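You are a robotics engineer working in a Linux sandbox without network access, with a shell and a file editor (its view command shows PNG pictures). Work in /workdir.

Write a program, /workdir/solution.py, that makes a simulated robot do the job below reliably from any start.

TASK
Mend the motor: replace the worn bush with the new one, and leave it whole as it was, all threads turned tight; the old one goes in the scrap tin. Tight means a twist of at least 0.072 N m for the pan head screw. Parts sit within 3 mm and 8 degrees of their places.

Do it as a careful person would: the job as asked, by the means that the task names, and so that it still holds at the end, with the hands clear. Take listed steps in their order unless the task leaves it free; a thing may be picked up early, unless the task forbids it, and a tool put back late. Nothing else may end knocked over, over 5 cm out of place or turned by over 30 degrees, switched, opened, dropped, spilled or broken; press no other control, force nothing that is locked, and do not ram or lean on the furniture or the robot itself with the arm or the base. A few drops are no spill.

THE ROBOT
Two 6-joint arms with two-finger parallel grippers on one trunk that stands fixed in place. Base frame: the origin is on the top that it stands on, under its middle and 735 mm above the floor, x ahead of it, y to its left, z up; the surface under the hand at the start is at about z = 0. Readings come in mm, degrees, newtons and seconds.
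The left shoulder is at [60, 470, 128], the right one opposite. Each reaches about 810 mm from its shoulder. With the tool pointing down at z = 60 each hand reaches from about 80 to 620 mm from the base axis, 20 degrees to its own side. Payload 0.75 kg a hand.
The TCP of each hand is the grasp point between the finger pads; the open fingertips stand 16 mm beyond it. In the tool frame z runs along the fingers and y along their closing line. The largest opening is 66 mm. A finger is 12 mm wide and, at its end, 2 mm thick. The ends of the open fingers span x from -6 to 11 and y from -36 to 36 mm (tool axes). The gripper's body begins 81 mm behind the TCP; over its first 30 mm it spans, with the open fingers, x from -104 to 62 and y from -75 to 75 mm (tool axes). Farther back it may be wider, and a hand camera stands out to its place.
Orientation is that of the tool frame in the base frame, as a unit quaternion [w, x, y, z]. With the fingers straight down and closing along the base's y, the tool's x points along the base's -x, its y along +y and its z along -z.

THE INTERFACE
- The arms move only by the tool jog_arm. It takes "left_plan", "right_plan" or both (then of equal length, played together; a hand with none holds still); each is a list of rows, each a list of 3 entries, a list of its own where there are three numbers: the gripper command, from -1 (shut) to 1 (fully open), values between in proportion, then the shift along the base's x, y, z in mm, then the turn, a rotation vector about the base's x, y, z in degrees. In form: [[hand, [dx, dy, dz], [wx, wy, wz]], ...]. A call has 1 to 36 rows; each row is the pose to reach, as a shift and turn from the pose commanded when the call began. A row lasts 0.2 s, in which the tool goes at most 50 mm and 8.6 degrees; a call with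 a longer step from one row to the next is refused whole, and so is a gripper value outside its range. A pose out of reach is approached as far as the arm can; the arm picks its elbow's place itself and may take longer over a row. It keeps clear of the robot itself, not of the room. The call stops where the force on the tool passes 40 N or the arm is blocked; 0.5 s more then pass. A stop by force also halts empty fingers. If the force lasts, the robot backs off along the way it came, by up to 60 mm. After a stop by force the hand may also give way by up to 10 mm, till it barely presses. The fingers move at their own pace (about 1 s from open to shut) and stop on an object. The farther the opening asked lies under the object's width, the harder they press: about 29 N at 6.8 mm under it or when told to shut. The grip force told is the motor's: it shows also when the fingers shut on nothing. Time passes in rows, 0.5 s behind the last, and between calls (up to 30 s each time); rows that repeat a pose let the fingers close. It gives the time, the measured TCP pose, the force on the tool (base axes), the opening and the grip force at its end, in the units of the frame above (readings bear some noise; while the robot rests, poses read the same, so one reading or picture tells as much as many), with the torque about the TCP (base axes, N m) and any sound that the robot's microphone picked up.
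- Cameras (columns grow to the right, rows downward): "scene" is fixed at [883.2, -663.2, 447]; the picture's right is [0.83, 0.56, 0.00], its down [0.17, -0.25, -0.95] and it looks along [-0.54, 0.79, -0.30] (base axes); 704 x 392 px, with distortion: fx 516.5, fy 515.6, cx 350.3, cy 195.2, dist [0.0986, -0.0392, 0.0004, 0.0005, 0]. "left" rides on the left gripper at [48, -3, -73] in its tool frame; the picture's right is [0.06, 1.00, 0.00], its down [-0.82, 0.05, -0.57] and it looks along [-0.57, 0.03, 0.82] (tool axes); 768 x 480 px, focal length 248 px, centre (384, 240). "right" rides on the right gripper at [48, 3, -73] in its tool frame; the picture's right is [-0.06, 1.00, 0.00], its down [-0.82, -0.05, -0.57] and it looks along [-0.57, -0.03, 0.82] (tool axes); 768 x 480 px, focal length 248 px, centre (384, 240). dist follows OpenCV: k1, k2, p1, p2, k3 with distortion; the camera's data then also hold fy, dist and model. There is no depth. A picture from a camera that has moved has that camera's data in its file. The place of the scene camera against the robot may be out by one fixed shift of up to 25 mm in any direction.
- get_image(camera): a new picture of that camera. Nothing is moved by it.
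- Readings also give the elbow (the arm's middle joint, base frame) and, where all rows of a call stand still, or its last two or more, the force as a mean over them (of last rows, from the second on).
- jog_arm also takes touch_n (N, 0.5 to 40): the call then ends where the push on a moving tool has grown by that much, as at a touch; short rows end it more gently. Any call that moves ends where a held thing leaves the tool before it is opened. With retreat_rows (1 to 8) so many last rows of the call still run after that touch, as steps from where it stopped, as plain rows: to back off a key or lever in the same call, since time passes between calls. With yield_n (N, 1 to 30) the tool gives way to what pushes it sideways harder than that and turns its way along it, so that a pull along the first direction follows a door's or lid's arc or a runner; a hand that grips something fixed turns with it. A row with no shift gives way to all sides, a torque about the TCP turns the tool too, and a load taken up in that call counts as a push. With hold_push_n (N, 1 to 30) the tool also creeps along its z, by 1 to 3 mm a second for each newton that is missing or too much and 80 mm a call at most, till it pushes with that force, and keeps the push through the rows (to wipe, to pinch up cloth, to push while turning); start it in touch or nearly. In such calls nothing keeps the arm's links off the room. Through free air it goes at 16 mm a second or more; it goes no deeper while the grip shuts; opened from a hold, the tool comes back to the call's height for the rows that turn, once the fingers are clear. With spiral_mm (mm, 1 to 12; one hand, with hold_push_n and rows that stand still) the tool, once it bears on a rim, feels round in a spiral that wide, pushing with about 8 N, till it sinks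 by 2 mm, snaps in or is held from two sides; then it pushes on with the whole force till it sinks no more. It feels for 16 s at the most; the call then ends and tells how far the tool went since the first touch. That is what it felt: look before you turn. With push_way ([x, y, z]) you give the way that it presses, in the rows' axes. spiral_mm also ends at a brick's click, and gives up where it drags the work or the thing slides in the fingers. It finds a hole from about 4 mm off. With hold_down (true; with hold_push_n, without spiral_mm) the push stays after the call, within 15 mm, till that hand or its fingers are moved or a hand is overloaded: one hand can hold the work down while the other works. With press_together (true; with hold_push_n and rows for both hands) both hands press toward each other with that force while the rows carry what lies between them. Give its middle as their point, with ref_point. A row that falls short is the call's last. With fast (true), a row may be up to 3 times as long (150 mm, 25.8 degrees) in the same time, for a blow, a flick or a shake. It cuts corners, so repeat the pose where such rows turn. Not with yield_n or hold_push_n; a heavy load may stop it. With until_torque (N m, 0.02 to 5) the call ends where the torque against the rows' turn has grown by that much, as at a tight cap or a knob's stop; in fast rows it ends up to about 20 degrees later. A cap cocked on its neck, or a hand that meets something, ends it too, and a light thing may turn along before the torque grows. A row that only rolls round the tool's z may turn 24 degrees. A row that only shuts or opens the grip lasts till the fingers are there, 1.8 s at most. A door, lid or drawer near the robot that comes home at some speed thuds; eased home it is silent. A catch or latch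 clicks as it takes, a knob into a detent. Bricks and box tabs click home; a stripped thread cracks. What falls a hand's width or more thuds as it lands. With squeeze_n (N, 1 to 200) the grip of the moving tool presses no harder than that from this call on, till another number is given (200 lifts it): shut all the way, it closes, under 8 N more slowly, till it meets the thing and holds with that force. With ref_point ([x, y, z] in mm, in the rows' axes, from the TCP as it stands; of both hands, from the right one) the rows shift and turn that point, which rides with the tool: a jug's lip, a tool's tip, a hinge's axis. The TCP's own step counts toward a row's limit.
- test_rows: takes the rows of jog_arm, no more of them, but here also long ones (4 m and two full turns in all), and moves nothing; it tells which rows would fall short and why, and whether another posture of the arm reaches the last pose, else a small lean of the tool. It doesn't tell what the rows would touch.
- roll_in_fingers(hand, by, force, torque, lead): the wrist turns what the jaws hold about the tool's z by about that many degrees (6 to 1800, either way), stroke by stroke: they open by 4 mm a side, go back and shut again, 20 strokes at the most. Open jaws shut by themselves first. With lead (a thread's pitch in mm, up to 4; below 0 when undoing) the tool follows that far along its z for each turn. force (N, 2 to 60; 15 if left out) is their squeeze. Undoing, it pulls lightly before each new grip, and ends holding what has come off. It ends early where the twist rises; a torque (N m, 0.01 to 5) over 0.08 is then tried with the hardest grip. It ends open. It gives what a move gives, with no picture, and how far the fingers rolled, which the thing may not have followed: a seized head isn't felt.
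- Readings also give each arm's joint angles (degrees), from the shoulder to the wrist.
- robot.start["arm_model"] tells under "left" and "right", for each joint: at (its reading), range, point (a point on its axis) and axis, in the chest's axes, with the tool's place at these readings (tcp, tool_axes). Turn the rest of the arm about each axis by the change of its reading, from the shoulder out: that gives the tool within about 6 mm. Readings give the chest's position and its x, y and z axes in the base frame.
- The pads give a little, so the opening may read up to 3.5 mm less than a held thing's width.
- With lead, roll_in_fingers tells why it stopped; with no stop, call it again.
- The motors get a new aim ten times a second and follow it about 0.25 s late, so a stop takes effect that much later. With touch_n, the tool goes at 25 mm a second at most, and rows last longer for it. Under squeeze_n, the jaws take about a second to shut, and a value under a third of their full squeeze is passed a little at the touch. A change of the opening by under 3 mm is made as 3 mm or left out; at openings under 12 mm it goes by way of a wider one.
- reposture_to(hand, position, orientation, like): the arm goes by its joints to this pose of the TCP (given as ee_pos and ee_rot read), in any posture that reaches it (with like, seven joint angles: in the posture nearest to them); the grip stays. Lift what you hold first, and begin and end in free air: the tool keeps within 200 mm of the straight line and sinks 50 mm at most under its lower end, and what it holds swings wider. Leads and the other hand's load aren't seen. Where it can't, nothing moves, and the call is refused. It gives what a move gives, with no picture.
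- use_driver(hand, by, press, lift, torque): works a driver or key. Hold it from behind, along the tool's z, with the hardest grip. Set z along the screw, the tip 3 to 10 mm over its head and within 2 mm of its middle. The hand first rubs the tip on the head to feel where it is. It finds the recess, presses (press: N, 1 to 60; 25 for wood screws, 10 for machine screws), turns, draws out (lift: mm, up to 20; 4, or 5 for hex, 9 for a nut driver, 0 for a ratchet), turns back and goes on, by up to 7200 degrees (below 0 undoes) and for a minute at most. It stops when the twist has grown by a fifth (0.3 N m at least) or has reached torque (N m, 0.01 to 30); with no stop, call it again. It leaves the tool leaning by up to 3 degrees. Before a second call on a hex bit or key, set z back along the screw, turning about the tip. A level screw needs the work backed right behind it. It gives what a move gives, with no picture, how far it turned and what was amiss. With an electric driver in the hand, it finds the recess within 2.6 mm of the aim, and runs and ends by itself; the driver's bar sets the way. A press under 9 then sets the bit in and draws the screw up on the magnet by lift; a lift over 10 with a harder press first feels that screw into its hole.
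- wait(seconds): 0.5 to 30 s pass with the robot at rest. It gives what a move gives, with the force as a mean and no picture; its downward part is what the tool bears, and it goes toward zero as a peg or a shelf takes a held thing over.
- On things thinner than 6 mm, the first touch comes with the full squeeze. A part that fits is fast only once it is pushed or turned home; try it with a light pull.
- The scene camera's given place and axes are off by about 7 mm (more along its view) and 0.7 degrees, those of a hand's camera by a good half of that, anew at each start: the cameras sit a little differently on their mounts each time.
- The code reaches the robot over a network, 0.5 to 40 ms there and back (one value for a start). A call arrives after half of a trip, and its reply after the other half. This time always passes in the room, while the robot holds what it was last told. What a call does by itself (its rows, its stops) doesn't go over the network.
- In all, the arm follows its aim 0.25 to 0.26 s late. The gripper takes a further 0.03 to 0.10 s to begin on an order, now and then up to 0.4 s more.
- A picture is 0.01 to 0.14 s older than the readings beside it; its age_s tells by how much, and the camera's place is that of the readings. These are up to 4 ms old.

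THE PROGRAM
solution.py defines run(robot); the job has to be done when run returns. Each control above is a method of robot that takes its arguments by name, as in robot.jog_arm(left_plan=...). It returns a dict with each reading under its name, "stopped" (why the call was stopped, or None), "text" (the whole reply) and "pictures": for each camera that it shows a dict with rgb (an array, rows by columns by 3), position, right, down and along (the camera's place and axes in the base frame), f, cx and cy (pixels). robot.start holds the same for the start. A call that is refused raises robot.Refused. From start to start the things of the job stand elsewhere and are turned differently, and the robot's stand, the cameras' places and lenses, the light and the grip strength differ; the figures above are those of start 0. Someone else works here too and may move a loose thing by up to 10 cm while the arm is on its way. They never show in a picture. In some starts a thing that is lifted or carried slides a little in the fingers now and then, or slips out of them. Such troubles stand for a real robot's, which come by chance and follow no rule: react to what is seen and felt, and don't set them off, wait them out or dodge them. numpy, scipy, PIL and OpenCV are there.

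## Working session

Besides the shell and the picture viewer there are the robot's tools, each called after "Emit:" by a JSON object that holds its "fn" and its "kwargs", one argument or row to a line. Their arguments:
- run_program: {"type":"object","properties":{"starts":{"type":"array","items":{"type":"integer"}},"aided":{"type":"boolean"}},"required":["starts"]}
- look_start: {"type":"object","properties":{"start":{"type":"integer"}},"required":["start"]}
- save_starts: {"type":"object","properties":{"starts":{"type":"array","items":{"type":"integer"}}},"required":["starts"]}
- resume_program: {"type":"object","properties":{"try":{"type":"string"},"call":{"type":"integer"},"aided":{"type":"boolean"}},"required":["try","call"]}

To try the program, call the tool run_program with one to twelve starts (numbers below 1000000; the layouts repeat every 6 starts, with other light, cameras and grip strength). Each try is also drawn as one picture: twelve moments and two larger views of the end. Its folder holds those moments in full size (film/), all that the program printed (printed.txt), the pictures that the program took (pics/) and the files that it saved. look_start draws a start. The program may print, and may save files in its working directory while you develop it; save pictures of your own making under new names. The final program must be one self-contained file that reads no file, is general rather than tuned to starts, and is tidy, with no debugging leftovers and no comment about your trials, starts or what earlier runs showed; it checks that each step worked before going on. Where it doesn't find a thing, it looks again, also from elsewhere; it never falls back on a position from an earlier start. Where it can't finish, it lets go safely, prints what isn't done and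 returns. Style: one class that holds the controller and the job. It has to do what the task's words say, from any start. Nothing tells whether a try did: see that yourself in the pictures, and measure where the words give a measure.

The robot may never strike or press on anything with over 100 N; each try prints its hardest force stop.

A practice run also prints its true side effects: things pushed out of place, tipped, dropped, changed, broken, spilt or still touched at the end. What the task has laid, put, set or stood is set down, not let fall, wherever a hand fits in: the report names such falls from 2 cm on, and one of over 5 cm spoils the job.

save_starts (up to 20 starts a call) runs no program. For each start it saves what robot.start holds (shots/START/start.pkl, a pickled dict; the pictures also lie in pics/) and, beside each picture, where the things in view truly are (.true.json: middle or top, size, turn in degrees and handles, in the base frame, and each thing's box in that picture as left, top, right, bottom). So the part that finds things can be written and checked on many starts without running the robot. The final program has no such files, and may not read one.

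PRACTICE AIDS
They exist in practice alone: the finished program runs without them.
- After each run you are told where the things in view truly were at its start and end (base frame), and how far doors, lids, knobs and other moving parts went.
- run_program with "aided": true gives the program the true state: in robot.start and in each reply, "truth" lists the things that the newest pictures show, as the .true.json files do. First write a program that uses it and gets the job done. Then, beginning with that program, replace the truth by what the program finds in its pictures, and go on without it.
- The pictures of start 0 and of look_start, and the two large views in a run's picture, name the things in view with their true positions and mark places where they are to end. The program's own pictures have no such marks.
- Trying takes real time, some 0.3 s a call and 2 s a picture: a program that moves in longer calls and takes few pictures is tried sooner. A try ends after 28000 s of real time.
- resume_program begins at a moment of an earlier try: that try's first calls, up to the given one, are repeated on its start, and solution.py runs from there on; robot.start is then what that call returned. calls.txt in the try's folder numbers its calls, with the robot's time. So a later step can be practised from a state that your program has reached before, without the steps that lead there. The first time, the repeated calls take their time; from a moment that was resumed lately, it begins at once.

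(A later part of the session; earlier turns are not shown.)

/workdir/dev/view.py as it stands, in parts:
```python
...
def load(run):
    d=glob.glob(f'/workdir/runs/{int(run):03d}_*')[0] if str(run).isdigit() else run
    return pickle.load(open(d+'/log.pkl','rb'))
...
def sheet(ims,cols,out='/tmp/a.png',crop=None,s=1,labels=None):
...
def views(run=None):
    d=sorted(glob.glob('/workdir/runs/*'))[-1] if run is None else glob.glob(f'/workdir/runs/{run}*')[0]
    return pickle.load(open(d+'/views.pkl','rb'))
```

```bash
cd /workdir; sed -n 830,1103p dev/core.py; cat dev/full.py dev/devtools.py mk.sh L dev/view.py
```

```text
        foot, seen_axis, share = self.fit_ring(view, held.ring, expected, [2, 2, 0.01, 3, 3], axis)
        top = held.ring.height * (seen_axis - axis) + foot - expected
        self.log("in hand", held.ring.name, foot - expected, top, np.degrees(seen_axis - axis), share)
        return np.linalg.norm(top) > 2.0

    def slide_on(self, hand, held):
        """Threads a held ring on the shaft and lowers it to its seat; tells whether it went on."""
        ring, axes = held.ring, self.upright(hand, held.axis, self.motor[:3])
        bore = held.foot + ring.lead * held.axis
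        view = self.look(hand)
        self.sight_posts(view)
        if self.has_slid(view, held):
            return False
        self.glide(hand, self.on_shaft(SHAFT_Z + 4), axes, bore, step=5, free=False)
        self.settle(hand, self.on_shaft(SHAFT_Z + 3), axes, bore, within=0.5, height=1.5, tries=10)
        if not self.press_down(hand, self.on_shaft(SHAFT_Z - 8), axes, bore, SHAFT_Z - 5, (0.8, 1.2, 1.6, 2.0)):
            return False
        self.glide(hand, self.on_shaft(ring.seat + 10), axes, held.foot, step=6, free=False)
        if not self.press_down(hand, self.on_shaft(ring.seat - 3), axes, held.foot, ring.seat + 1.8, (0.6, 1.0, 1.4)):
            return False
        self.let_go(hand, 2 * ring.radius)
        return True

    def put_on(self, hand, ring):
        """Takes a ring from the board and seats it on the shaft."""
        for _ in range(5):
            held = self.pick_up(hand, ring)
            if not self.carry(hand, held, self.on_shaft(SHAFT_Z + 14), SHAFT_Z + 14):
                continue
            if self.slide_on(hand, held):
                view = self.sight_shaft(hand, ring.lean)
                foot, _, share = self.fit_ring(view, ring, self.on_shaft(ring.seat), [0.3, 0.3, 4, 0.01, 0.01])
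                self.log("SEATED", ring.name, foot - self.on_shaft(ring.seat), share)
                return
            self.log("AGAIN", ring.name)
            self.set_down(hand, held, self.places[ring], SHAFT_Z + 14)
        raise Unfinished(f"the {ring.name} does not go on the shaft")

    # ---------------------------------------------------------------- cap

    def cap_in_hand(self, hand, view, cap):
        """Corrects the place and axes of the held cap's top in the tool's frame by its vents."""
        top, axes = view["tcp"] + view["tool"] @ cap.top, view["tool"] @ cap.axes
        found = self.find_cap(view, top[2], top)
        if found is None:
            self.log("cap in hand not seen")
            return cap
        seen = found[1] @ about_z(90 * round(wrap(bearing(axes[:, 0]) - bearing(found[1][:, 0])) / 90))
        self.log("cap in hand", found[0] - top, turn_of(seen @ axes.T), len(found[2]))
        return Cap(view["tool"].T @ (found[0] - view["tcp"]), view["tool"].T @ seen)

    def grip_cap(self, hand, top, yaw):
        place = top + 6 * UP
        if not self.grasp(hand, place, self.attitude(hand, place, CAP_LEAN, CAP_ROLL), BOSS_WIDTH - 1.5, 200):
            self.log("CAP MISSED", self.gap(hand))
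            self.let_go(hand, BOSS_WIDTH)
            return None
        view = self.look(hand)
        return self.cap_in_hand(hand, view, Cap(self.in_tool(hand, top), view["tool"].T @ about_z(yaw)))

    def take_cap_off(self, hand, place):
        """Lifts the cap off with its loose screws hanging in it and stands it on the board."""
        for _ in range(4):
            self.set_gap(hand, BOSS_WIDTH + 15)
            self.go_over(hand, self.on_shaft(SHAFT_Z + 20), CAP_LEAN, CAP_ROLL)
            self.sight_cap(hand)
            cap = self.grip_cap(hand, self.motor[:3], self.motor[3])
            if cap is None:
                continue
            top, axes = self.pose(hand, cap.top)
            before = self.reading[hand + "_ft_force"]
            self.glide(hand, top + 16 * UP, axes, cap.top, step=3, free=False)
            self.log("cap lift", self.pose(hand, cap.top)[0] - top, before, self.reading[hand + "_ft_force"])
            self.look(hand)
            if self.pose(hand, cap.top)[0][2] > top[2] + 11:
                break
            self.glide(hand, top - UP, axes, cap.top, step=3, free=False)
            self.let_go(hand, BOSS_WIDTH)
            for angle in SCREW_ANGLES:
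                self.turn_screw(hand, angle, -1, 500, THREAD_LENGTH - 1)
        else:
            raise Unfinished("the cap does not come off")
        high = SHAFT_Z + CAP_HEIGHT + 10
        self.glide(hand, self.on_shaft(high), axes, cap.top, step=10, free=False)
        swing = bearing(place - self.shoulder[hand]) - bearing(top - self.shoulder[hand])
        axes, top = about_z(swing) @ axes, place + CAP_HEIGHT * UP
        self.glide(hand, np.r_[top[:2], high], axes, cap.top, step=18)
        self.glide(hand, top + 12 * UP, axes, cap.top, step=15)
        if not self.holds(hand, BOSS_WIDTH - 1.5):
            raise Unfinished("the cap slipped out of the fingers")
        self.glide(hand, top - 2.5 * UP, axes, cap.top, step=2.5, free=False)
        self.let_go(hand, BOSS_WIDTH + 2)
        return np.r_[top, self.motor[3] + swing]

    def screw_heads(self, view, feet, axis):
        """How far each screw's head is seen from where it is expected, and whether it was seen at all."""
        offsets, shares = [], []
        for foot in feet:
            fits = [self.fit_ring(view, SCREW_HEAD, foot + start, [1.5, 1.5, 0.01, 0.01, 0.01], axis)
                    for start in np.r_[[[0, 0, 0]], polar(1.3, [0, 120, 240])]]
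            seen, _, share = max(fits, key=lambda fit: fit[2])
            offsets.append(seen - foot)
            shares.append(share)
        self.log("heads", np.array(offsets)[:, :2].round(1).tolist(), np.array(shares))
        return np.array(offsets), np.array(shares) > 0.6

    def screw_pattern(self, view, cap):
        """The middle and axes of the pattern in which the screws hang in the cap's wide holes, in the tool's frame."""
        top, axes = view["tcp"] + view["tool"] @ cap.top, view["tool"] @ cap.axes
        holes = polar(SCREW_CIRCLE, SCREW_ANGLES)
        offsets, seen = self.screw_heads(view, top + holes @ axes.T, axes[:, 2])
        offsets = offsets @ axes * seen[:, None] * [1, 1, 0]

        def misses(values):
            return np.linalg.norm(offsets - np.r_[values[:2], 0] - np.radians(values[2]) * np.cross(UP, holes), axis=1) * seen

        values = least_squares(lambda v: np.r_[misses(v) ** 2, 0.05 * v], np.zeros(3)).x
        self.log("pattern", values, misses(values))
        return Cap(cap.top + cap.axes @ np.r_[values[:2], 0], cap.axes @ about_z(values[2]))

    def enter_screws(self, hand, cap):
        """Lowers the held cap just till its screws dip into the posts; tells whether all four did."""
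        pattern = self.screw_pattern(self.look(hand), cap)
        axes = about_z(self.motor[3]) @ pattern.axes.T
        self.glide(hand, self.on_shaft(CAP_Z + 15), axes, pattern.top, step=3, free=False)
        self.settle(hand, self.on_shaft(CAP_Z + 14), axes, pattern.top, within=0.4, height=1.5)
        self.log("peck from", self.pose(hand, pattern.top)[0] - self.motor[:3])
        self.glide(hand, self.on_shaft(CAP_Z + 9), axes, pattern.top, step=2, free=False)
        self.log("peck to", self.pose(hand, pattern.top)[0] - self.motor[:3])
        self.settle(hand, self.on_shaft(CAP_Z + 7), axes, pattern.top, within=0.8, height=1.0)
        view = self.look(hand)
        level = self.pose(hand, cap.top)[0][2] - CAP_Z
        offsets, seen = self.screw_heads(view, [self.screw_place(angle) + level * UP for angle in SCREW_ANGLES], UP)
        self.log("PECK", level)
        return seen.all() and np.linalg.norm(offsets - offsets.mean(0), axis=1).max() < 1.5

    def put_cap_on(self, hand, parked):
        """Takes the cap from the board and seats it on the motor, with each screw in its post."""
        self.sight_shaft(hand, CAP_LEAN, CAP_ROLL)
        for _ in range(4):
            self.set_gap(hand, BOSS_WIDTH + 15)
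            self.go_over(hand, parked[:3] + 65 * UP, CAP_LEAN, CAP_ROLL)
            found = self.find_cap(self.look(hand), parked[2])
            if found is not None:
                parked = np.r_[found[0][:2], parked[2], parked[3] + wrap(bearing(found[1][:, 0]) - parked[3], 90)]
                cap = self.grip_cap(hand, parked[:3], parked[3])
                if cap:
                    break
        else:
            raise Unfinished("the cap could not be taken up again")
        high = SHAFT_Z + CAP_HEIGHT + 10
        self.glide(hand, np.r_[parked[:2], high], None, cap.top, step=15)
        axes = about_z(self.motor[3]) @ cap.axes.T
        self.glide(hand, self.on_shaft(high), axes, cap.top, step=18)
        if not self.holds(hand, BOSS_WIDTH - 1.5):
            raise Unfinished("the cap slipped out of the fingers")
        for attempt in range(8):
            self.glide(hand, self.on_shaft(CAP_Z + 20), axes, cap.top, step=8 if attempt == 0 else 3, free=False)
            cap = self.cap_in_hand(hand, self.look(hand), cap)
            axes = about_z(self.motor[3]) @ cap.axes.T
            if self.enter_screws(hand, cap):
                break
            self.stir(hand, self.on_shaft(CAP_Z + 8), axes, cap.top, 1.2)
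        else:
            raise Unfinished("the screws do not find their posts")
        if not self.press_down(hand, self.on_shaft(CAP_Z - 3), axes, cap.top, CAP_Z + 1.2, (0.6, 1.0, 1.4)):
            raise Unfinished("the cap does not go home")
        self.let_go(hand, BOSS_WIDTH)

    # ---------------------------------------------------------------- survey

    def withdraw(self, hand):
        """Takes a hand up and out to its own side."""
        self.rise(hand, SAFE_Z)
        self.travel(hand, np.array([400.0, 330.0 * np.sign(self.shoulder[hand][1]), 230.0]), 0.0, 0.0)

    def find_motor(self):
        for x, y in LOOKOUTS:
            self.travel("right", np.array([x, y, SAFE_Z]), 8.0, 0.0)
            found = self.find_cap(self.look("right"), CAP_Z)
            self.log("lookout", x, y, None if found is None else (found[0], len(found[2])))
            if found is not None and len(found[2]) >= 20:
                return np.r_[found[0][:2], CAP_Z, bearing(found[1][:, 0])]
        raise Unfinished("the motor was not found")

    def learn_arm(self, hand, motor):
        """Calibrates an arm from its fingertips over the bare board and from views of the cap."""
        side = np.sign(self.shoulder[hand][1])
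        for dx, dy, z in ((-40, 200, 90), (-20, 240, 70), (-60, 170, 70), (0, 200, 110), (-50, 260, 60), (-30, 180, 130)):
            place = np.r_[motor[:2] + [dx, side * (dy - 20 * (side + 1))], z]
            self.travel(hand, np.r_[place[:2], max(z, self.pose(hand)[0][2])], 0.0, 0.0)
            self.travel(hand, place, 0.0, 0.0)
            view = self.look(hand)
            corners = self.find_fingertips(view)
            self.log("fingertips", hand, corners is not None)
            if corners is not None:
                break
        else:
            raise Unfinished(f"the {hand} camera does not make out the fingertips")
        fingertips, sightings = [(view, corners)], []
        self.calibrate(hand, fingertips, sightings, motor)
        self.rise(hand, SAFE_Z, step=25.0)
        back = unit((self.shoulder[hand] - motor[:3]) * [1, 1, 0])
        for short, height, lean, roll in CAP_VIEWS[hand]:
            self.travel(hand, motor[:3] + short * back + height * UP, lean, roll)
            view = self.look(hand)
            found = self.find_cap(view, CAP_Z, motor[:3])
            self.log("  vents", None if found is None else len(found[2]))
            if found is not None:
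                sightings.append((view, found[2], found[3]))
                motor = self.calibrate(hand, fingertips, sightings, motor)
        if len(sightings) < 4:
            raise Unfinished(f"the {hand} camera does not make out the cap")
        return motor

    def find_tin(self, view):
        """The middle of the red tin's floor, or None."""
        steps = np.arange(-220, 221, 2.0)
        grid = np.r_[view["tcp"][:2], TIN_RIM_Z] + np.stack(np.meshgrid(steps, steps, [0.0]), -1)[:, :, 0]
        pixels = project(view, grid)
        red, green, blue = np.moveaxis(np.log(colours(view["rgb"], pixels) + 25), -1, 0)
        inside = (np.abs(pixels - view["centre"]) < view["centre"]).all(-1)
        mask = cv2.morphologyEx((inside & (red - green > 0.4) & (red - green > 2.5 * (green - blue))).astype(np.uint8),
                                cv2.MORPH_OPEN, np.ones((3, 3)))
        for outline in sorted(cv2.findContours(mask, cv2.RETR_EXTERNAL, cv2.CHAIN_APPROX_SIMPLE)[0], key=cv2.contourArea)[::-1]:
            middle, sides, _ = cv2.minAreaRect(outline)
            self.log("tin?", grid[0, 0, :2] + 2 * np.array(middle), 2 * np.sort(sides), 4 * cv2.contourArea(outline))
            if np.abs(2 * np.sort(sides) - TIN_SIZE).max() < 16 and 4 * cv2.contourArea(outline) > 0.75 * np.prod(TIN_SIZE):
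                return np.r_[grid[0, 0, :2] + 2 * np.array(middle), TIN_FLOOR_Z]
            break
        return None

    def survey(self):
        """Calibrates both arms on the motor, and swings them about their bases till they agree on its place."""
        for hand in HANDS:
            self.fix_aim(hand)
        self.withdraw("left")
        right = self.learn_arm("right", self.find_motor())
        self.withdraw("right")
        left = self.learn_arm("left", right)
        self.withdraw("left")
        arms = {"left": left[:3] - self.shoulder["left"], "right": right[:3] - self.shoulder["right"]}
        swings = np.degrees(np.linalg.solve(np.c_[np.cross(UP, arms["left"]), np.cross(arms["right"], UP)][:2], (right - left)[:2]))
        for hand, swing in zip(HANDS, swings):
            self.errors[hand][0] += swing * self.chain[hand]["axes"][0, 2]
        self.motor = np.r_[self.shoulder["right"] + about_z(swings[1]) @ arms["right"], right[3] + swings[1]]
        self.log("SURVEY", swings, self.motor)

    def beside_motor(self, dx, dy, z=BOARD_Z):
        return np.r_[self.motor[:2] + [dx, dy], z]

    def locate_tin(self, hand):
        for dx, dy in ((-30, 300), (-30, 220), (-30, 380), (60, 300)):
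            self.go_over(hand, self.beside_motor(dx, dy, SAFE_Z), 0.0)
            tin = self.find_tin(self.look(hand))
            if tin is not None:
                return tin
        raise Unfinished("the scrap tin was not found")

    def scrap(self, hand, ring):
        tin = self.locate_tin(hand)
        held = self.pick_up(hand, ring)
        self.carry(hand, held, tin + 40 * UP, 60.0)
        self.find_tin(self.look(hand))
        self.set_down(hand, held, tin, 56.0)
        del self.places[ring]
        self.set_gap(hand, FULL_GAP)
        self.go_over(hand, tin + 70 * UP, ring.lean)
        self.find_ring(self.look(hand), ring, tin, 20)

    def fetch(self, hand, ring, place):
        held = self.pick_up(hand, ring)
        self.set_down(hand, held, place, 50.0)
        self.places[ring] = self.locate(hand, ring, place)

RESUME=None
def run(robot):
    s=Dev(robot,RESUME); s.guarded(lambda: go(s))
def T(s,*n):
    return [(t['name'][-8:],t['centre'],t['tilt']) for t in s.robot.truth or [] if any(k in t['name'] for k in n) and 'centre' in t]
def go(s):
    R,L='right','left'
    def undo(a): s.undo_screw(R,a)
    def capoff(): s.parked=s.take_cap_off(R,s.beside_motor(50,-230))
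    def swap():
        s.withdraw(R); s.places[NEW_BUSH]=s.beside_motor(50,150); s.scrap(L,WORN_BUSH); s.fetch(L,NEW_BUSH,s.beside_motor(-95,95)); s.withdraw(L)
    def end(): s.rise(R,180); s.go_over(R,s.on_shaft(185),12,0); s.sight_cap(R); s.withdraw(R)
    steps=[('cal',s.survey)]+[(f'u{a}',lambda a=a: undo(a)) for a in SCREW_ANGLES]+[('capoff',capoff)]
    steps+=[('off%d'%i,lambda r=r,p=p: s.take_off(R,r,s.beside_motor(*p))) for i,(r,p) in enumerate(((SLINGER,(-55,-150)),(RETAINER,(-45,-215)),(FELT,(-55,-280)),(WORN_BUSH,(-95,95))))]
    steps+=[('swap',swap)]+[('on%d'%i,lambda r=r: s.put_on(R,r)) for i,r in enumerate((NEW_BUSH,FELT,RETAINER,SLINGER))]
    steps+=[('capon',lambda: s.put_cap_on(R,s.parked))]+[(f't{a}',lambda a=a: s.tighten_screw(R,a)) for a in SCREW_ANGLES]+[('end',end)]
    if not hasattr(s,'step'): s.step=0
    while s.step<len(steps):
        name,f=steps[s.step]; f(); s.step+=1; s.checkpoint(name)
        s.log('TRUTH',T(s,'head','cap','customer') if name[0] in 'cute' else T(s,'bush','felt','retainer','slinger','customer'))


import pickle, time, traceback, glob
np.set_printoptions(precision=2, suppress=True, linewidth=220)
class Counted:
    def __init__(s, r): s.r=r; s.n=0; s.start=r.start; s.Refused=r.Refused; s.truth=None; s.f=None
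    def __getattr__(s, k):
        f=getattr(s.r,k)
        def g(**kw):
            o=f(**kw); s.n+=1
            if o.get('truth'): s.truth=o['truth']
            return o
        return g
class Dev(MotorRepair):
    def __init__(s, robot, resume=None):
        s.lf=open('log.txt','w'); s.views=[]; s.rec=[]; s.t0=time.time(); s.verbose=False
        r=Counted(robot)
        if resume:
            st=pickle.load(open(resume,'rb')); r.n=st.pop('n'); s.__dict__.update(st); s.robot=r; s.places={q:st.get('places',{})[q.name] for q in (SLINGER,FELT,RETAINER,WORN_BUSH,NEW_BUSH) if q.name in st.get('places',{})}
        else: super().__init__(r)
    def log(s,*a):
        if not s.verbose and isinstance(a[0],str) and a[0].startswith('  '): return
        print(f'[{s.robot.n} {s.reading["t"]:.0f}s]',*[round(float(x),2) if isinstance(x,(float,np.floating)) else x for x in a],file=s.lf,flush=True)
    def send(s,hand,aims,gaps=None,**o):
        q0=s.joints[hand].copy(); a0=s.aim[hand].copy(); ok=super().send(hand,aims,gaps,**o); r=s.reading
        s.rec.append(dict(hand=hand,q0=q0,a0=a0,aims=np.array(aims),q=s.joints[hand].copy(),F=r[hand+'_ft_force'],M=r[hand+'_moment'],t=r['t'],ok=ok,n=s.robot.n,gap=s.gap(hand))); return ok
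    def look(s,hand):
        v=super().look(hand); v['id']=len(s.views)
        s.views.append(dict(v,rgb=v['rgb'].astype(np.uint8),n=s.robot.n,truth=s.robot.truth,motor=None if s.motor is None else s.motor.copy(),errors=s.errors[hand].copy())); s.log('view',v['id'],hand,'tip',v['tcp']+v['tool']@TIP,'gap',v['gap']); return v
    def tr(s,*names):
        T=s.robot.truth
        if isinstance(T,dict): T=T.get('things',T)
        return [(t['name'][-8:],t.get('centre'),t.get('yaw'),t.get('tilt')) for t in (T or []) if any(n in t['name'] for n in names) and 'centre' in t]
    def screw_heads(s,view,feet,axis):
        s.log('true heads',[(t['centre'],t['tilt']) for t in s.robot.truth or [] if ('head' in t['name'] or 'cap' in t['name']) and 'centre' in t]); return super().screw_heads(view,feet,axis)
    def st(s,h,tag=''):
        o=s.reading; p,R=s.pose(h)
        s.log(tag,'tip',p,'z',R[:,2],'q',s.joints[h],'F',o[h+'_ft_force'],'M',o[h+'_moment'],'gap',o[h+'_finger_gap'],o[h+'_gripper_force'],o['stopped'] or '')
    def extra(s):
        return ' | '.join(l for l in s.reading['text'].split('\n') if not l.startswith(('left_','right_','t:','chest')))
    def checkpoint(s,name):
        st={k:v for k,v in s.__dict__.items() if k not in('robot','lf','views','t0','verbose','rec')}; st['n']=s.robot.n
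        st['reading']={k:v for k,v in s.reading.items() if k!='pictures'}
        st={k:({kk.name:vv for kk,vv in v.items()} if k=='places' else v) for k,v in st.items()}
        pickle.dump(st,open(f'ck_{name}.pkl','wb')); s.log('CHECKPOINT',name,'call',s.robot.n)
    def guarded(s,f):
        try: f()
        except Exception: s.log(traceback.format_exc())
        s.log('real',time.time()-s.t0); pickle.dump(s.views,open('views.pkl','wb')); pickle.dump((s.rec,s.chain),open('rec.pkl','wb'))
#!/bin/bash
cd /workdir; cat dev/core.py dev/devtools.py dev/$1.py > solution.py; python3 -m py_compile solution.py
#!/bin/bash
cat $(ls -d /workdir/runs/* | tail -1)/log.txt | grep -v "] view" | cut -c1-${1:-330}
import pickle,sys,numpy as np,cv2,glob
def load(run):
    d=glob.glob(f'/workdir/runs/{int(run):03d}_*')[0] if str(run).isdigit() else run
    return pickle.load(open(d+'/log.pkl','rb'))
def pics(run,name=None): return [e for e in load(run) if e['tag']=='pic' and (name is None or e['name']==name)]
def sheet(ims,cols,out='/tmp/a.png',crop=None,s=1,labels=None):
    L=[]
    for i,im in enumerate(ims):
        if crop: im=im[crop[1]:crop[3],crop[0]:crop[2]]
        if s!=1: im=cv2.resize(im,None,fx=s,fy=s,interpolation=cv2.INTER_CUBIC if s>1 else cv2.INTER_AREA)
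        im=np.ascontiguousarray(im)
        cv2.putText(im,str(labels[i] if labels else i),(4,14),0,0.45,(0,255,0),1)
        L.append(im)
    h=max(i.shape[0] for i in L); w=max(i.shape[1] for i in L)
    W=np.zeros((h*((len(L)+cols-1)//cols),w*min(cols,len(L)),3),np.uint8)
    for i,im in enumerate(L): W[(i//cols)*h:(i//cols)*h+im.shape[0],(i%cols)*w:(i%cols)*w+im.shape[1]]=im
    cv2.imwrite(out,W[:,:,::-1])
def views(run=None):
    d=sorted(glob.glob('/workdir/runs/*'))[-1] if run is None else glob.glob(f'/workdir/runs/{run}*')[0]
    return pickle.load(open(d+'/views.pkl','rb'))
```

```bash
cd /workdir; grep -v "\] view" runs/041_start1/log.txt | awk '/CHECKPOINT on3/{f=1} f' | cut -c1-420 | head -70; echo; grep -v "\] view" runs/041_start3/log.txt | awk '/CHECKPOINT on3/{f=1} /CHECKPOINT capon/{f=0} f' | cut -c1-420 | head -60
```

```text
[673 1286s] CHECKPOINT on3 call 673
[673 1286s] TRUTH [('new bush', [429.0, -50.0, 90.0], 0), ('elt ring', [429.0, -50.0, 104.0], 0), (' slinger', [429.0, -50.0, 115.0], 0), ('retainer', [429.0, -50.0, 96.0], 0), ('orn bush', [391.0, 249.0, 26.0], 0), ('er motor', [414.0, -50.0, 87.0], 0)]
[678 1294s] posts 3 [ 0.08  0.04 -0.28] [-0.02 -0.1   0.02  0.05 -0.    0.05]
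[686 1303s] settled 0 [-0.2   0.42 -0.96 -0.1  -0.08  0.03]
[689 1306s] settled 2 [-0.16  0.46  0.42  0.17 -0.17  0.41]
[692 1309s] cap in hand [-0.33  0.3   0.6 ] [-0.47 -0.77  0.12] 33
[697 1318s] cap in hand [0.88 0.42 0.66] [-0.87 -2.76  3.11] 30
[699 1320s] true heads [([433.0, -50.0, 127.0], 3), ([407.0, -25.0, 132.0], 3), ([409.0, -76.0, 133.0], 3), ([461.0, -73.0, 135.0], 3), ([458.0, -22.0, 134.0], 3)]
[699 1320s] heads [[-0.0, 0.5], [-0.4, 2.2], [-1.9, 2.7], [0.3, 1.9]] [1.   0.73 0.35 0.75]
[699 1320s] pattern [0.12 1.45 0.45] [0.85 0.61 0.   0.77]
[705 1327s] settled 5 [-0.31  0.12 -0.47  0.15 -0.1   0.11]
[705 1327s] peck from [ 0.31 -0.12 14.47]
[706 1328s] peck to [0.61 0.18 8.34]
[707 1329s] settled 1 [-0.72 -0.23 -0.96  0.01  0.31  0.05]
[709 1330s] true heads [([431.0, -50.0, 112.0], 0), ([405.0, -24.0, 119.0], 4), ([405.0, -75.0, 119.0], 4), ([455.0, -76.0, 121.0], 10), ([456.0, -24.0, 119.0], 4)]
[709 1330s] heads [[0.6, 0.2], [1.0, 0.7], [-0.5, 1.0], [-0.4, 1.7]] [0.91 0.89 0.33 0.82]
[709 1330s] PECK 8.43
[713 1336s] cap in hand [ 0.05 -0.16 -0.1 ] [-0.85 -0.47  0.58] 30
[715 1337s] true heads [([430.0, -50.0, 125.0], 1), ([405.0, -24.0, 130.0], 1), ([405.0, -76.0, 131.0], 1), ([456.0, -75.0, 132.0], 1), ([456.0, -24.0, 131.0], 1)]
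[715 1337s] heads [[0.3, -0.5], [1.5, 0.7], [-0.5, 0.3], [0.6, 1.0]] [0.96 0.89 0.31 0.85]
[715 1337s] pattern [ 0.75  0.24 -0.19] [0.89 0.79 0.   0.72]
[723 1345s] settled 7 [-0.22  0.29  1.    1.02  0.59  0.06]
[723 1345s] peck from [ 0.22 -0.29 13.  ]
[724 1346s] peck to [0.93 0.44 9.89]
[738 1360s] settled 14 [-1.39 -0.56 -0.44  0.42  0.17  0.11]
[740 1361s] true heads [([431.0, -49.0, 111.0], 2), ([404.0, -25.0, 118.0], 2), ([404.0, -76.0, 116.0], 2), ([456.0, -74.0, 118.0], 5), ([455.0, -24.0, 119.0], 1)]
[740 1361s] heads [[0.3, -0.3], [0.5, -0.2], [-1.2, 2.2], [-0.4, -1.0]] [0.98 1.   0.24 0.91]
[740 1361s] PECK 7.53
[744 1366s] cap in hand [ 0.26  0.41 -0.04] [ 2.1  -1.4   1.73] 29
[746 1368s] true heads [([431.0, -48.0, 124.0], 2), ([404.0, -25.0, 131.0], 2), ([405.0, -76.0, 129.0], 2), ([458.0, -75.0, 131.0], 2), ([456.0, -24.0, 132.0], 2)]
[746 1368s] heads [[-1.0, -0.4], [-0.0, -1.3], [0.4, -1.2], [-0.6, -1.1]] [0.8  0.89 0.31 0.76]
[746 1368s] pattern [-0.74 -1.   -0.69] [0.4  0.32 0.   0.42]
[756 1378s] settled 9 [-0.2  -0.24 -0.49 -0.25  1.13  0.05]
[756 1378s] peck from [ 0.2   0.24 14.49]
[757 1379s] peck to [-0.1  -0.09  8.51]
[771 1393s] settled 14 [ 0.63  0.45  2.62 -1.16  1.79  0.27]
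[773 1394s] true heads [([430.0, -50.0, 108.0], 2), ([403.0, -25.0, 115.0], 0), ([404.0, -76.0, 115.0], 0), ([456.0, -75.0, 121.0], 14), ([454.0, -24.0, 115.0], 0)]
[773 1394s] heads [[-0.6, -1.4], [-0.7, -0.0], [0.3, 1.7], [-1.0, -0.8]] [0.98 1.   0.33 0.89]
[773 1394s] PECK 4.4
[777 1400s] cap in hand [ 0.23 -0.01 -0.15] [-0.59 -0.61  2.63] 28
[779 1402s] true heads [([428.0, -48.0, 122.0], 1), ([401.0, -23.0, 128.0], 1), ([403.0, -74.0, 129.0], 1), ([454.0, -72.0, 129.0], 1), ([454.0, -21.0, 128.0], 1)]
[779 1402s] heads [[-0.7, -0.1], [0.6, 1.2], [0.4, 0.3], [-0.7, 1.8]] [0.84 0.78 0.49 0.84]
[779 1402s] pattern [-0.26  0.87 -0.28] [1.06 0.94 0.   0.97]
[781 1404s] settled 1 [-0.22  0.29 -0.03  0.31  0.4  -0.09]
[781 1404s] peck from [ 0.22 -0.29 14.03]
[782 1406s] peck to [-1.74 -1.32  4.36]
[791 1414s] settled 9 [-0.24 -0.08  0.89 -0.78  0.81  0.  ]
[793 1415s] true heads [([430.0, -50.0, 110.0], 2), ([403.0, -25.0, 116.0], 2), ([404.0, -76.0, 115.0], 1), ([455.0, -75.0, 116.0], 2), ([454.0, -24.0, 117.0], 1)]
[793 1415s] heads [[-0.5, -0.4], [-0.6, 0.0], [1.2, 0.1], [-0.8, 0.5]] [0.96 0.93 0.49 0.78]
[793 1415s] PECK 5.98
[797 1422s] cap in hand [0.08 0.12 0.08] [ 0.64 -0.34  0.39] 28
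[799 1423s] true heads [([428.0, -47.0, 131.0], 1), ([403.0, -22.0, 138.0], 1), ([402.0, -73.0, 137.0], 1), ([455.0, -74.0, 138.0], 1), ([455.0, -20.0, 139.0], 1)]
[799 1423s] heads [[-1.1, -0.3], [1.0, 0.9], [0.6, 1.9], [-0.6, 0.9]] [0.98 0.93 0.53 0.75]
[799 1423s] pattern [-0.12  0.36 -0.52] [1.14 1.17 0.   0.73]
[803 1428s] settled 3 [ 0.23 -0.28 -0.29  0.51  0.12 -0.04]
[803 1428s] peck from [-0.23  0.28 14.29]
[804 1430s] peck to [ 0.16 -3.36  9.84]
[809 1434s] settled 5 [ 0.66  0.18 -0.46  0.12  0.22  0.  ]
[811 1436s] true heads [([429.0, -50.0, 111.0], 0), ([403.0, -24.0, 120.0], 19), ([404.0, -75.0, 120.0], 21), ([455.0, -75.0, 121.0], 20), ([455.0, -24.0, 120.0], 19)]
[811 1436s] heads [[-0.5, 1.4], [-0.2, 0.2], [1.0, 1.3], [0.7, -0.4]] [0.76 0.8  0.62 0.84]
[811 1436s] PECK 7.57
[812 1438s] pressing 0.6 [-0.26  1.06 -1.35] [1.7, 0.0, 12.5] 28.8
[814 1440s] CHECKPOINT capon call 814
[814 1440s] TRUTH [(' end cap', [430.0, -49.0, 104.0], 0), ('ad screw', [404.0, -19.0, 118.0], 52), ('ad screw', [405.0, -71.0, 118.0], 54), ('ad screw', [455.0, -70.0, 118.0], 61), ('ad screw', [458.0, -19.0, 118.0], 72), ('er motor', [414.0, -50.0, 87.0], 0)]
[819 1449s] cap moved [ 1.05  1.02 -0.13] [-0.22  0.13  1.85] 25
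[822 1452s] settled 2 [ 0.39  0.66 -0.36 -0.12  0.27 -0.22]
[823 1454s] screw 225 [408.47 -67.2  115.  ] 0.0 2.93 [-0.81 -0.58  0.02]
[824 1456s] miss 0 top 6.5 [-0.43 -0.21  7.32] 5.5 0.0
[825 1459s] miss 0 top 6.5 [-0.58 -0.18  2.43] 5.0 0.0
[831 1464s] cap moved [0.02 0.13 0.23] [-0.07  0.06  1.88] 15

[640 1227s] CHECKPOINT on3 call 640
[640 1227s] TRUTH [('new bush', [430.0, -50.0, 90.0], 0), ('elt ring', [430.0, -50.0, 104.0], 0), (' slinger', [429.0, -50.0, 115.0], 0), ('retainer', [430.0, -50.0, 96.0], 0), ('orn bush', [390.0, 252.0, 26.0], 0), ('er motor', [415.0, -50.0, 87.0], 0)]
[645 1235s] posts 4 [ 0.29  0.17 -0.28] [-0.13 -0.07  0.04  0.03  0.31 -0.17 -0.22  0.2 ]
[653 1243s] settled 0 [ 0.85 -0.48  1.42 -0.11 -0.53  0.28]
[658 1248s] settled 4 [ 0.37  0.89 -0.55  0.61  0.63  0.19]
[661 1250s] cap in hand [-0.45  0.14 -0.72] [-0.19 -0.45  0.13] 29
[666 1260s] cap in hand [ 0.61 -0.74 -0.98] [-1.21 -3.56  2.2 ] 29
[668 1261s] true heads [([428.0, -50.0, 125.0], 3), ([402.0, -25.0, 130.0], 3), ([404.0, -76.0, 131.0], 3), ([454.0, -74.0, 134.0], 3), ([453.0, -23.0, 132.0], 3)]
[668 1261s] heads [[0.7, 0.3], [1.0, 0.5], [1.6, 1.7], [-0.1, 0.3]] [0.82 0.98 0.47 0.75]
[668 1261s] pattern [0.59 0.36 0.19] [0.08 0.54 0.   0.54]
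[676 1269s] settled 7 [-0.3  -0.01  1.   -0.01  0.46  0.01]
[676 1269s] peck from [ 0.3   0.01 13.  ]
[677 1271s] peck to [-1.34 -0.5   3.11]
[690 1283s] settled 13 [ 0.73  0.01 -0.89 -0.93  1.22  0.21]
[692 1284s] true heads [([430.0, -50.0, 111.0], 3), ([403.0, -25.0, 117.0], 3), ([405.0, -76.0, 116.0], 3), ([456.0, -75.0, 119.0], 3), ([455.0, -24.0, 120.0], 3)]
[692 1284s] heads [[-0.0, 0.4], [-0.9, 0.5], [-0.5, 1.6], [1.3, 0.5]] [0.91 0.95 0.47 0.84]
[692 1284s] PECK 7.98
[696 1289s] cap in hand [ 0.59  0.34 -0.33] [ 1.51 -2.58  3.39] 30
[698 1290s] true heads [([434.0, -52.0, 126.0], 3), ([408.0, -28.0, 132.0], 3), ([411.0, -78.0, 131.0], 3), ([463.0, -76.0, 133.0], 3), ([458.0, -26.0, 134.0], 3)]
[698 1290s] heads [[1.0, -0.2], [-1.0, 0.1], [0.9, 0.9], [-0.2, -0.1]] [0.95 0.8  0.55 0.84]
[698 1290s] pattern [0.   0.02 1.13] [0.55 0.64 0.   0.47]
[700 1293s] settled 1 [ 0.06  0.15  0.96 -0.02  0.06 -0.2 ]
[700 1293s] peck from [-0.06 -0.15 13.04]
[701 1294s] peck to [-0.57 -1.77  4.13]
[704 1297s] settled 3 [-0.08  0.72  0.7   0.42  0.05 -0.09]
[706 1298s] true heads [([430.0, -50.0, 110.0], 0), ([403.0, -24.0, 120.0], 14), ([404.0, -75.0, 117.0], 0), ([459.0, -85.0, 125.0], 80), ([455.0, -25.0, 121.0], 26)]
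[706 1298s] heads [[-0.2, -0.1], [-1.7, -1.6], [-0.7, -1.0], [-1.4, 0.6]] [0.98 0.73 0.55 0.73]
[706 1298s] PECK 6.52
[710 1304s] cap in hand [ 0.07  0.14 -0.1 ] [ 0.49 -0.48  0.41] 28
[712 1305s] true heads [([435.0, -51.0, 124.0], 1), ([408.0, -26.0, 130.0], 1), ([409.0, -79.0, 130.0], 1), ([465.0, -86.0, 139.0], 79), ([459.0, -26.0, 131.0], 1)]
[712 1305s] heads [[-0.5, -1.2], [-1.3, 1.3], [-1.5, 1.2], [-0.5, 0.7]] [0.91 0.64 0.45 0.65]
[712 1305s] pattern [-0.6   0.23  0.87] [1.1  0.73 0.   1.01]
[727 1320s] settled 14 [ 1.48  2.51  2.71  1.64 -0.36  0.07]
[727 1320s] peck from [-1.48 -2.51 11.29]
[728 1321s] peck to [-2.64 -1.   14.17]
[729 1322s] settled 1 [ 0.62  0.48  0.61 -0.13 -0.01  0.12]
[731 1323s] true heads [([430.0, -50.0, 110.0], 0), ([403.0, -24.0, 117.0], 0), ([404.0, -75.0, 120.0], 19), ([459.0, -85.0, 125.0], 80), ([455.0, -24.0, 117.0], 0)]
[731 1323s] heads [[-0.8, 1.7], [-0.7, -0.2], [-1.7, -0.3], [1.1, 0.4]] [0.78 0.96 0.47 0.82]
[731 1323s] PECK 6.48
[735 1328s] cap in hand [ 0.02 -0.02  0.03] [-0.06 -0.04  0.17] 27
[737 1329s] true heads [([430.0, -50.0, 124.0], 0), ([404.0, -24.0, 131.0], 0), ([405.0, -75.0, 131.0], 0), ([459.0, -84.0, 139.0], 80), ([455.0, -24.0, 131.0], 0)]
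[737 1329s] heads [[0.6, -0.8], [0.2, 0.1], [1.2, -0.0], [-0.3, 0.7]] [0.85 0.96 0.64 0.82]
[737 1329s] pattern [0.34 0.17 0.6 ] [0.74 0.34 0.75 0.92]
[744 1336s] settled 6 [-0.14  0.12 -0.87 -0.55  1.09  0.03]
[744 1336s] peck from [ 0.14 -0.12 14.87]
[745 1338s] peck to [-0.6   1.35  7.09]
[747 1339s] settled 2 [ 0.65 -0.32  0.72  0.04 -0.2  -0.32]
[749 1340s] true heads [([429.0, -49.0, 110.0], 0), ([404.0, -24.0, 117.0], 0), ([404.0, -76.0, 117.0], 0), ([459.0, -84.0, 125.0], 80), ([455.0, -24.0, 116.0], 0)]
[749 1340s] heads [[0.2, -0.9], [-0.4, 0.0], [0.5, -0.3], [-1.0, 0.4]] [0.84 1.   0.64 0.85]
[749 1340s] PECK 6.41
[750 1342s] pressing 0.6 [-0.39  0.89 -1.2 ] [2.9, 2.5, 4.8] 29.0
```

```bash
cd /workdir; cat > /tmp/v.py <<'E'
import sys; sys.path.insert(0,'dev')
from view import *
V=views('041_start1')
sel=[v for v in V if v['n'] in (699,709,740,773,793,811)]
sheet([v['rgb'] for v in sel],3,crop=(220,110,560,400),s=1.7,labels=[v['n'] for v in sel])
E
python3 /tmp/v.py; cat dev/an11.py; python3 -c "
import pickle;s=pickle.load(open('shots/1/start.pkl','rb'));print(s['arm_model']['right']['range'])"
```

```text
import sys; sys.path.insert(0,'/workdir/dev')
from view import *
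from core import *
np.set_printoptions(precision=2,suppress=True,linewidth=200)
class Off(MotorRepair):
    def __init__(s): pass
    def log(s,*a):
        if s.v or not a[0].startswith('  '): print(*[round(float(x),2) if isinstance(x,(float,np.floating)) else x for x in a])
m=Off(); m.v=False
def F(v): return dict(v,rgb=v['rgb'].astype(np.float32))
def draw(v,ring,foot,axis=UP,S=3,h=42):
    px,_=ring_outline(v,ring,foot,axis); c=np.clip(px.mean(0).round().astype(int),h,[768-h,480-h])
    im=cv2.resize(v['rgb'][c[1]-h:c[1]+h,c[0]-h:c[0]+h].astype(np.uint8),None,fx=S,fy=S,interpolation=cv2.INTER_CUBIC)
    for p in px: cv2.circle(im,tuple(((p-c+h+.5)*S-.5).round().astype(int).tolist()),1,(0,255,0),-1)
    return im
if __name__=='__main__':
  V=views('027')
  for i in (0,1,4,6,10,12,16,18,22,24,25):
    m.motor=V[i]['motor'].copy(); print(i,end=' '); ok=m.sight_posts(F(V[i])); print('   ',ok,m.motor)
  for i,ring,p in ((5,SLINGER,(350,-190,12)),(11,RETAINER,(345,-250,12)),(17,FELT,(340,-310,12)),(23,WORN_BUSH,(345,70,12)),(0,SLINGER,(427,-48,110)),(6,RETAINER,(427,-48,80)),(12,FELT,(427,-48,100)),(18,WORN_BUSH,(427,-48,80)),(24,NEW_BUSH,(480,100,12))):
    m.find_ring(F(V[i]),ring,np.array(p,float),3 if p[2]>20 else 20)
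[[-175.0, 175.0], [-104.0, 70.0], [0.0, 0.0], [2.0, 178.0], [-175.0, 175.0], [-105.0, 126.0], [-175.0, 175.0]]Traceback (most recent call last):
  File "/tmp/v.py", line 5, in <module>
    sheet([v['rgb'] for v in sel],3,crop=(220,110,560,400),s=1.7,labels=[v['n'] for v in sel])
    ~~~~~^^^^^^^^^^^^^^^^^^^^^^^^^^^^^^^^^^^^^^^^^^^^^^^^^^^^^^^^^^^^^^^^^^^^^^^^^^^^^^^^^^^^^
  File "/workdir/dev/view.py", line 14, in sheet
    h=max(i.shape[0] for i in L); w=max(i.shape[1] for i in L)
ValueError: max() iterable argument is empty
```

View /tmp/a.png

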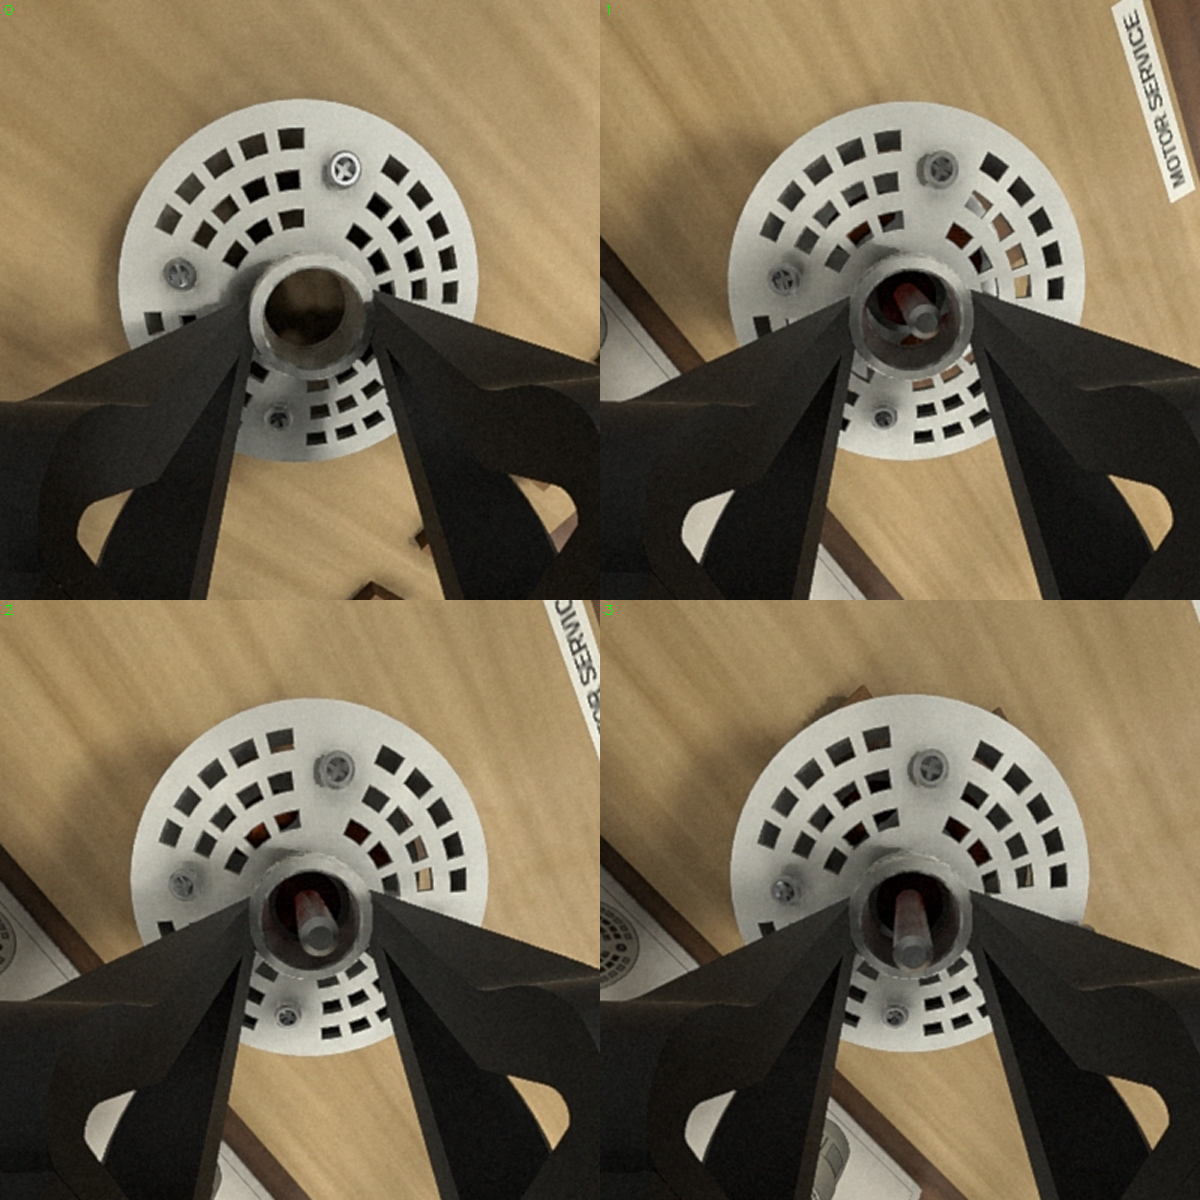

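```bash
cd /workdir; cat > /tmp/v.py <<'E'
import sys; sys.path.insert(0,'dev')
from view import *
V=views('041_start1')
print([v['n'] for v in V][-30:])
sel=[v for v in V if any(abs(v['n']-n)<=0 for n in (699,709,740,773,793,811))]
print(len(sel))
E
python3 /tmp/v.py; ls runs/041_start1 | head -40; tail -3 runs/041_start1/log.txt | cut -c1-200; grep -c "" runs/041_start1/calls.txt
```

```text
[6, 10, 14, 17, 20, 23, 26, 29, 32, 35, 38, 44, 48, 51, 54, 57, 60, 63, 69, 116, 127, 142, 156, 169, 186, 200, 212, 224, 237, 249]
0
calls.txt
ck_cal.pkl
ck_capoff.pkl
ck_capon.pkl
ck_off0.pkl
ck_off1.pkl
ck_off2.pkl
ck_off3.pkl
ck_on0.pkl
ck_on1.pkl
ck_on2.pkl
ck_on3.pkl
ck_swap.pkl
ck_u135.pkl
ck_u225.pkl
ck_u315.pkl
ck_u45.pkl
film
film.png
log.txt
pics
printed.txt
rec.pkl
solution.py
views.pkl
<run_path>.Unfinished: a screw's head could not be gripped

[934 1587s] real 1583.98
934
```

```bash
cd /workdir; sed -i "s#glob.glob(f'/workdir/runs/{run}\*')\[0\]#sorted(glob.glob(f'/workdir/runs/{run}*'))[0]#" dev/view.py; cat > /tmp/v.py <<'E'
import sys; sys.path.insert(0,'dev')
from view import *
V=views('041_start1')
sel=[v for v in V if v['n'] in (699,709,740,773,793,811)]
sheet([v['rgb'] for v in sel],3,crop=(270,120,490,320),s=2.6,labels=[v['n'] for v in sel])
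E
python3 /tmp/v.py
```

```text
(no output)
```

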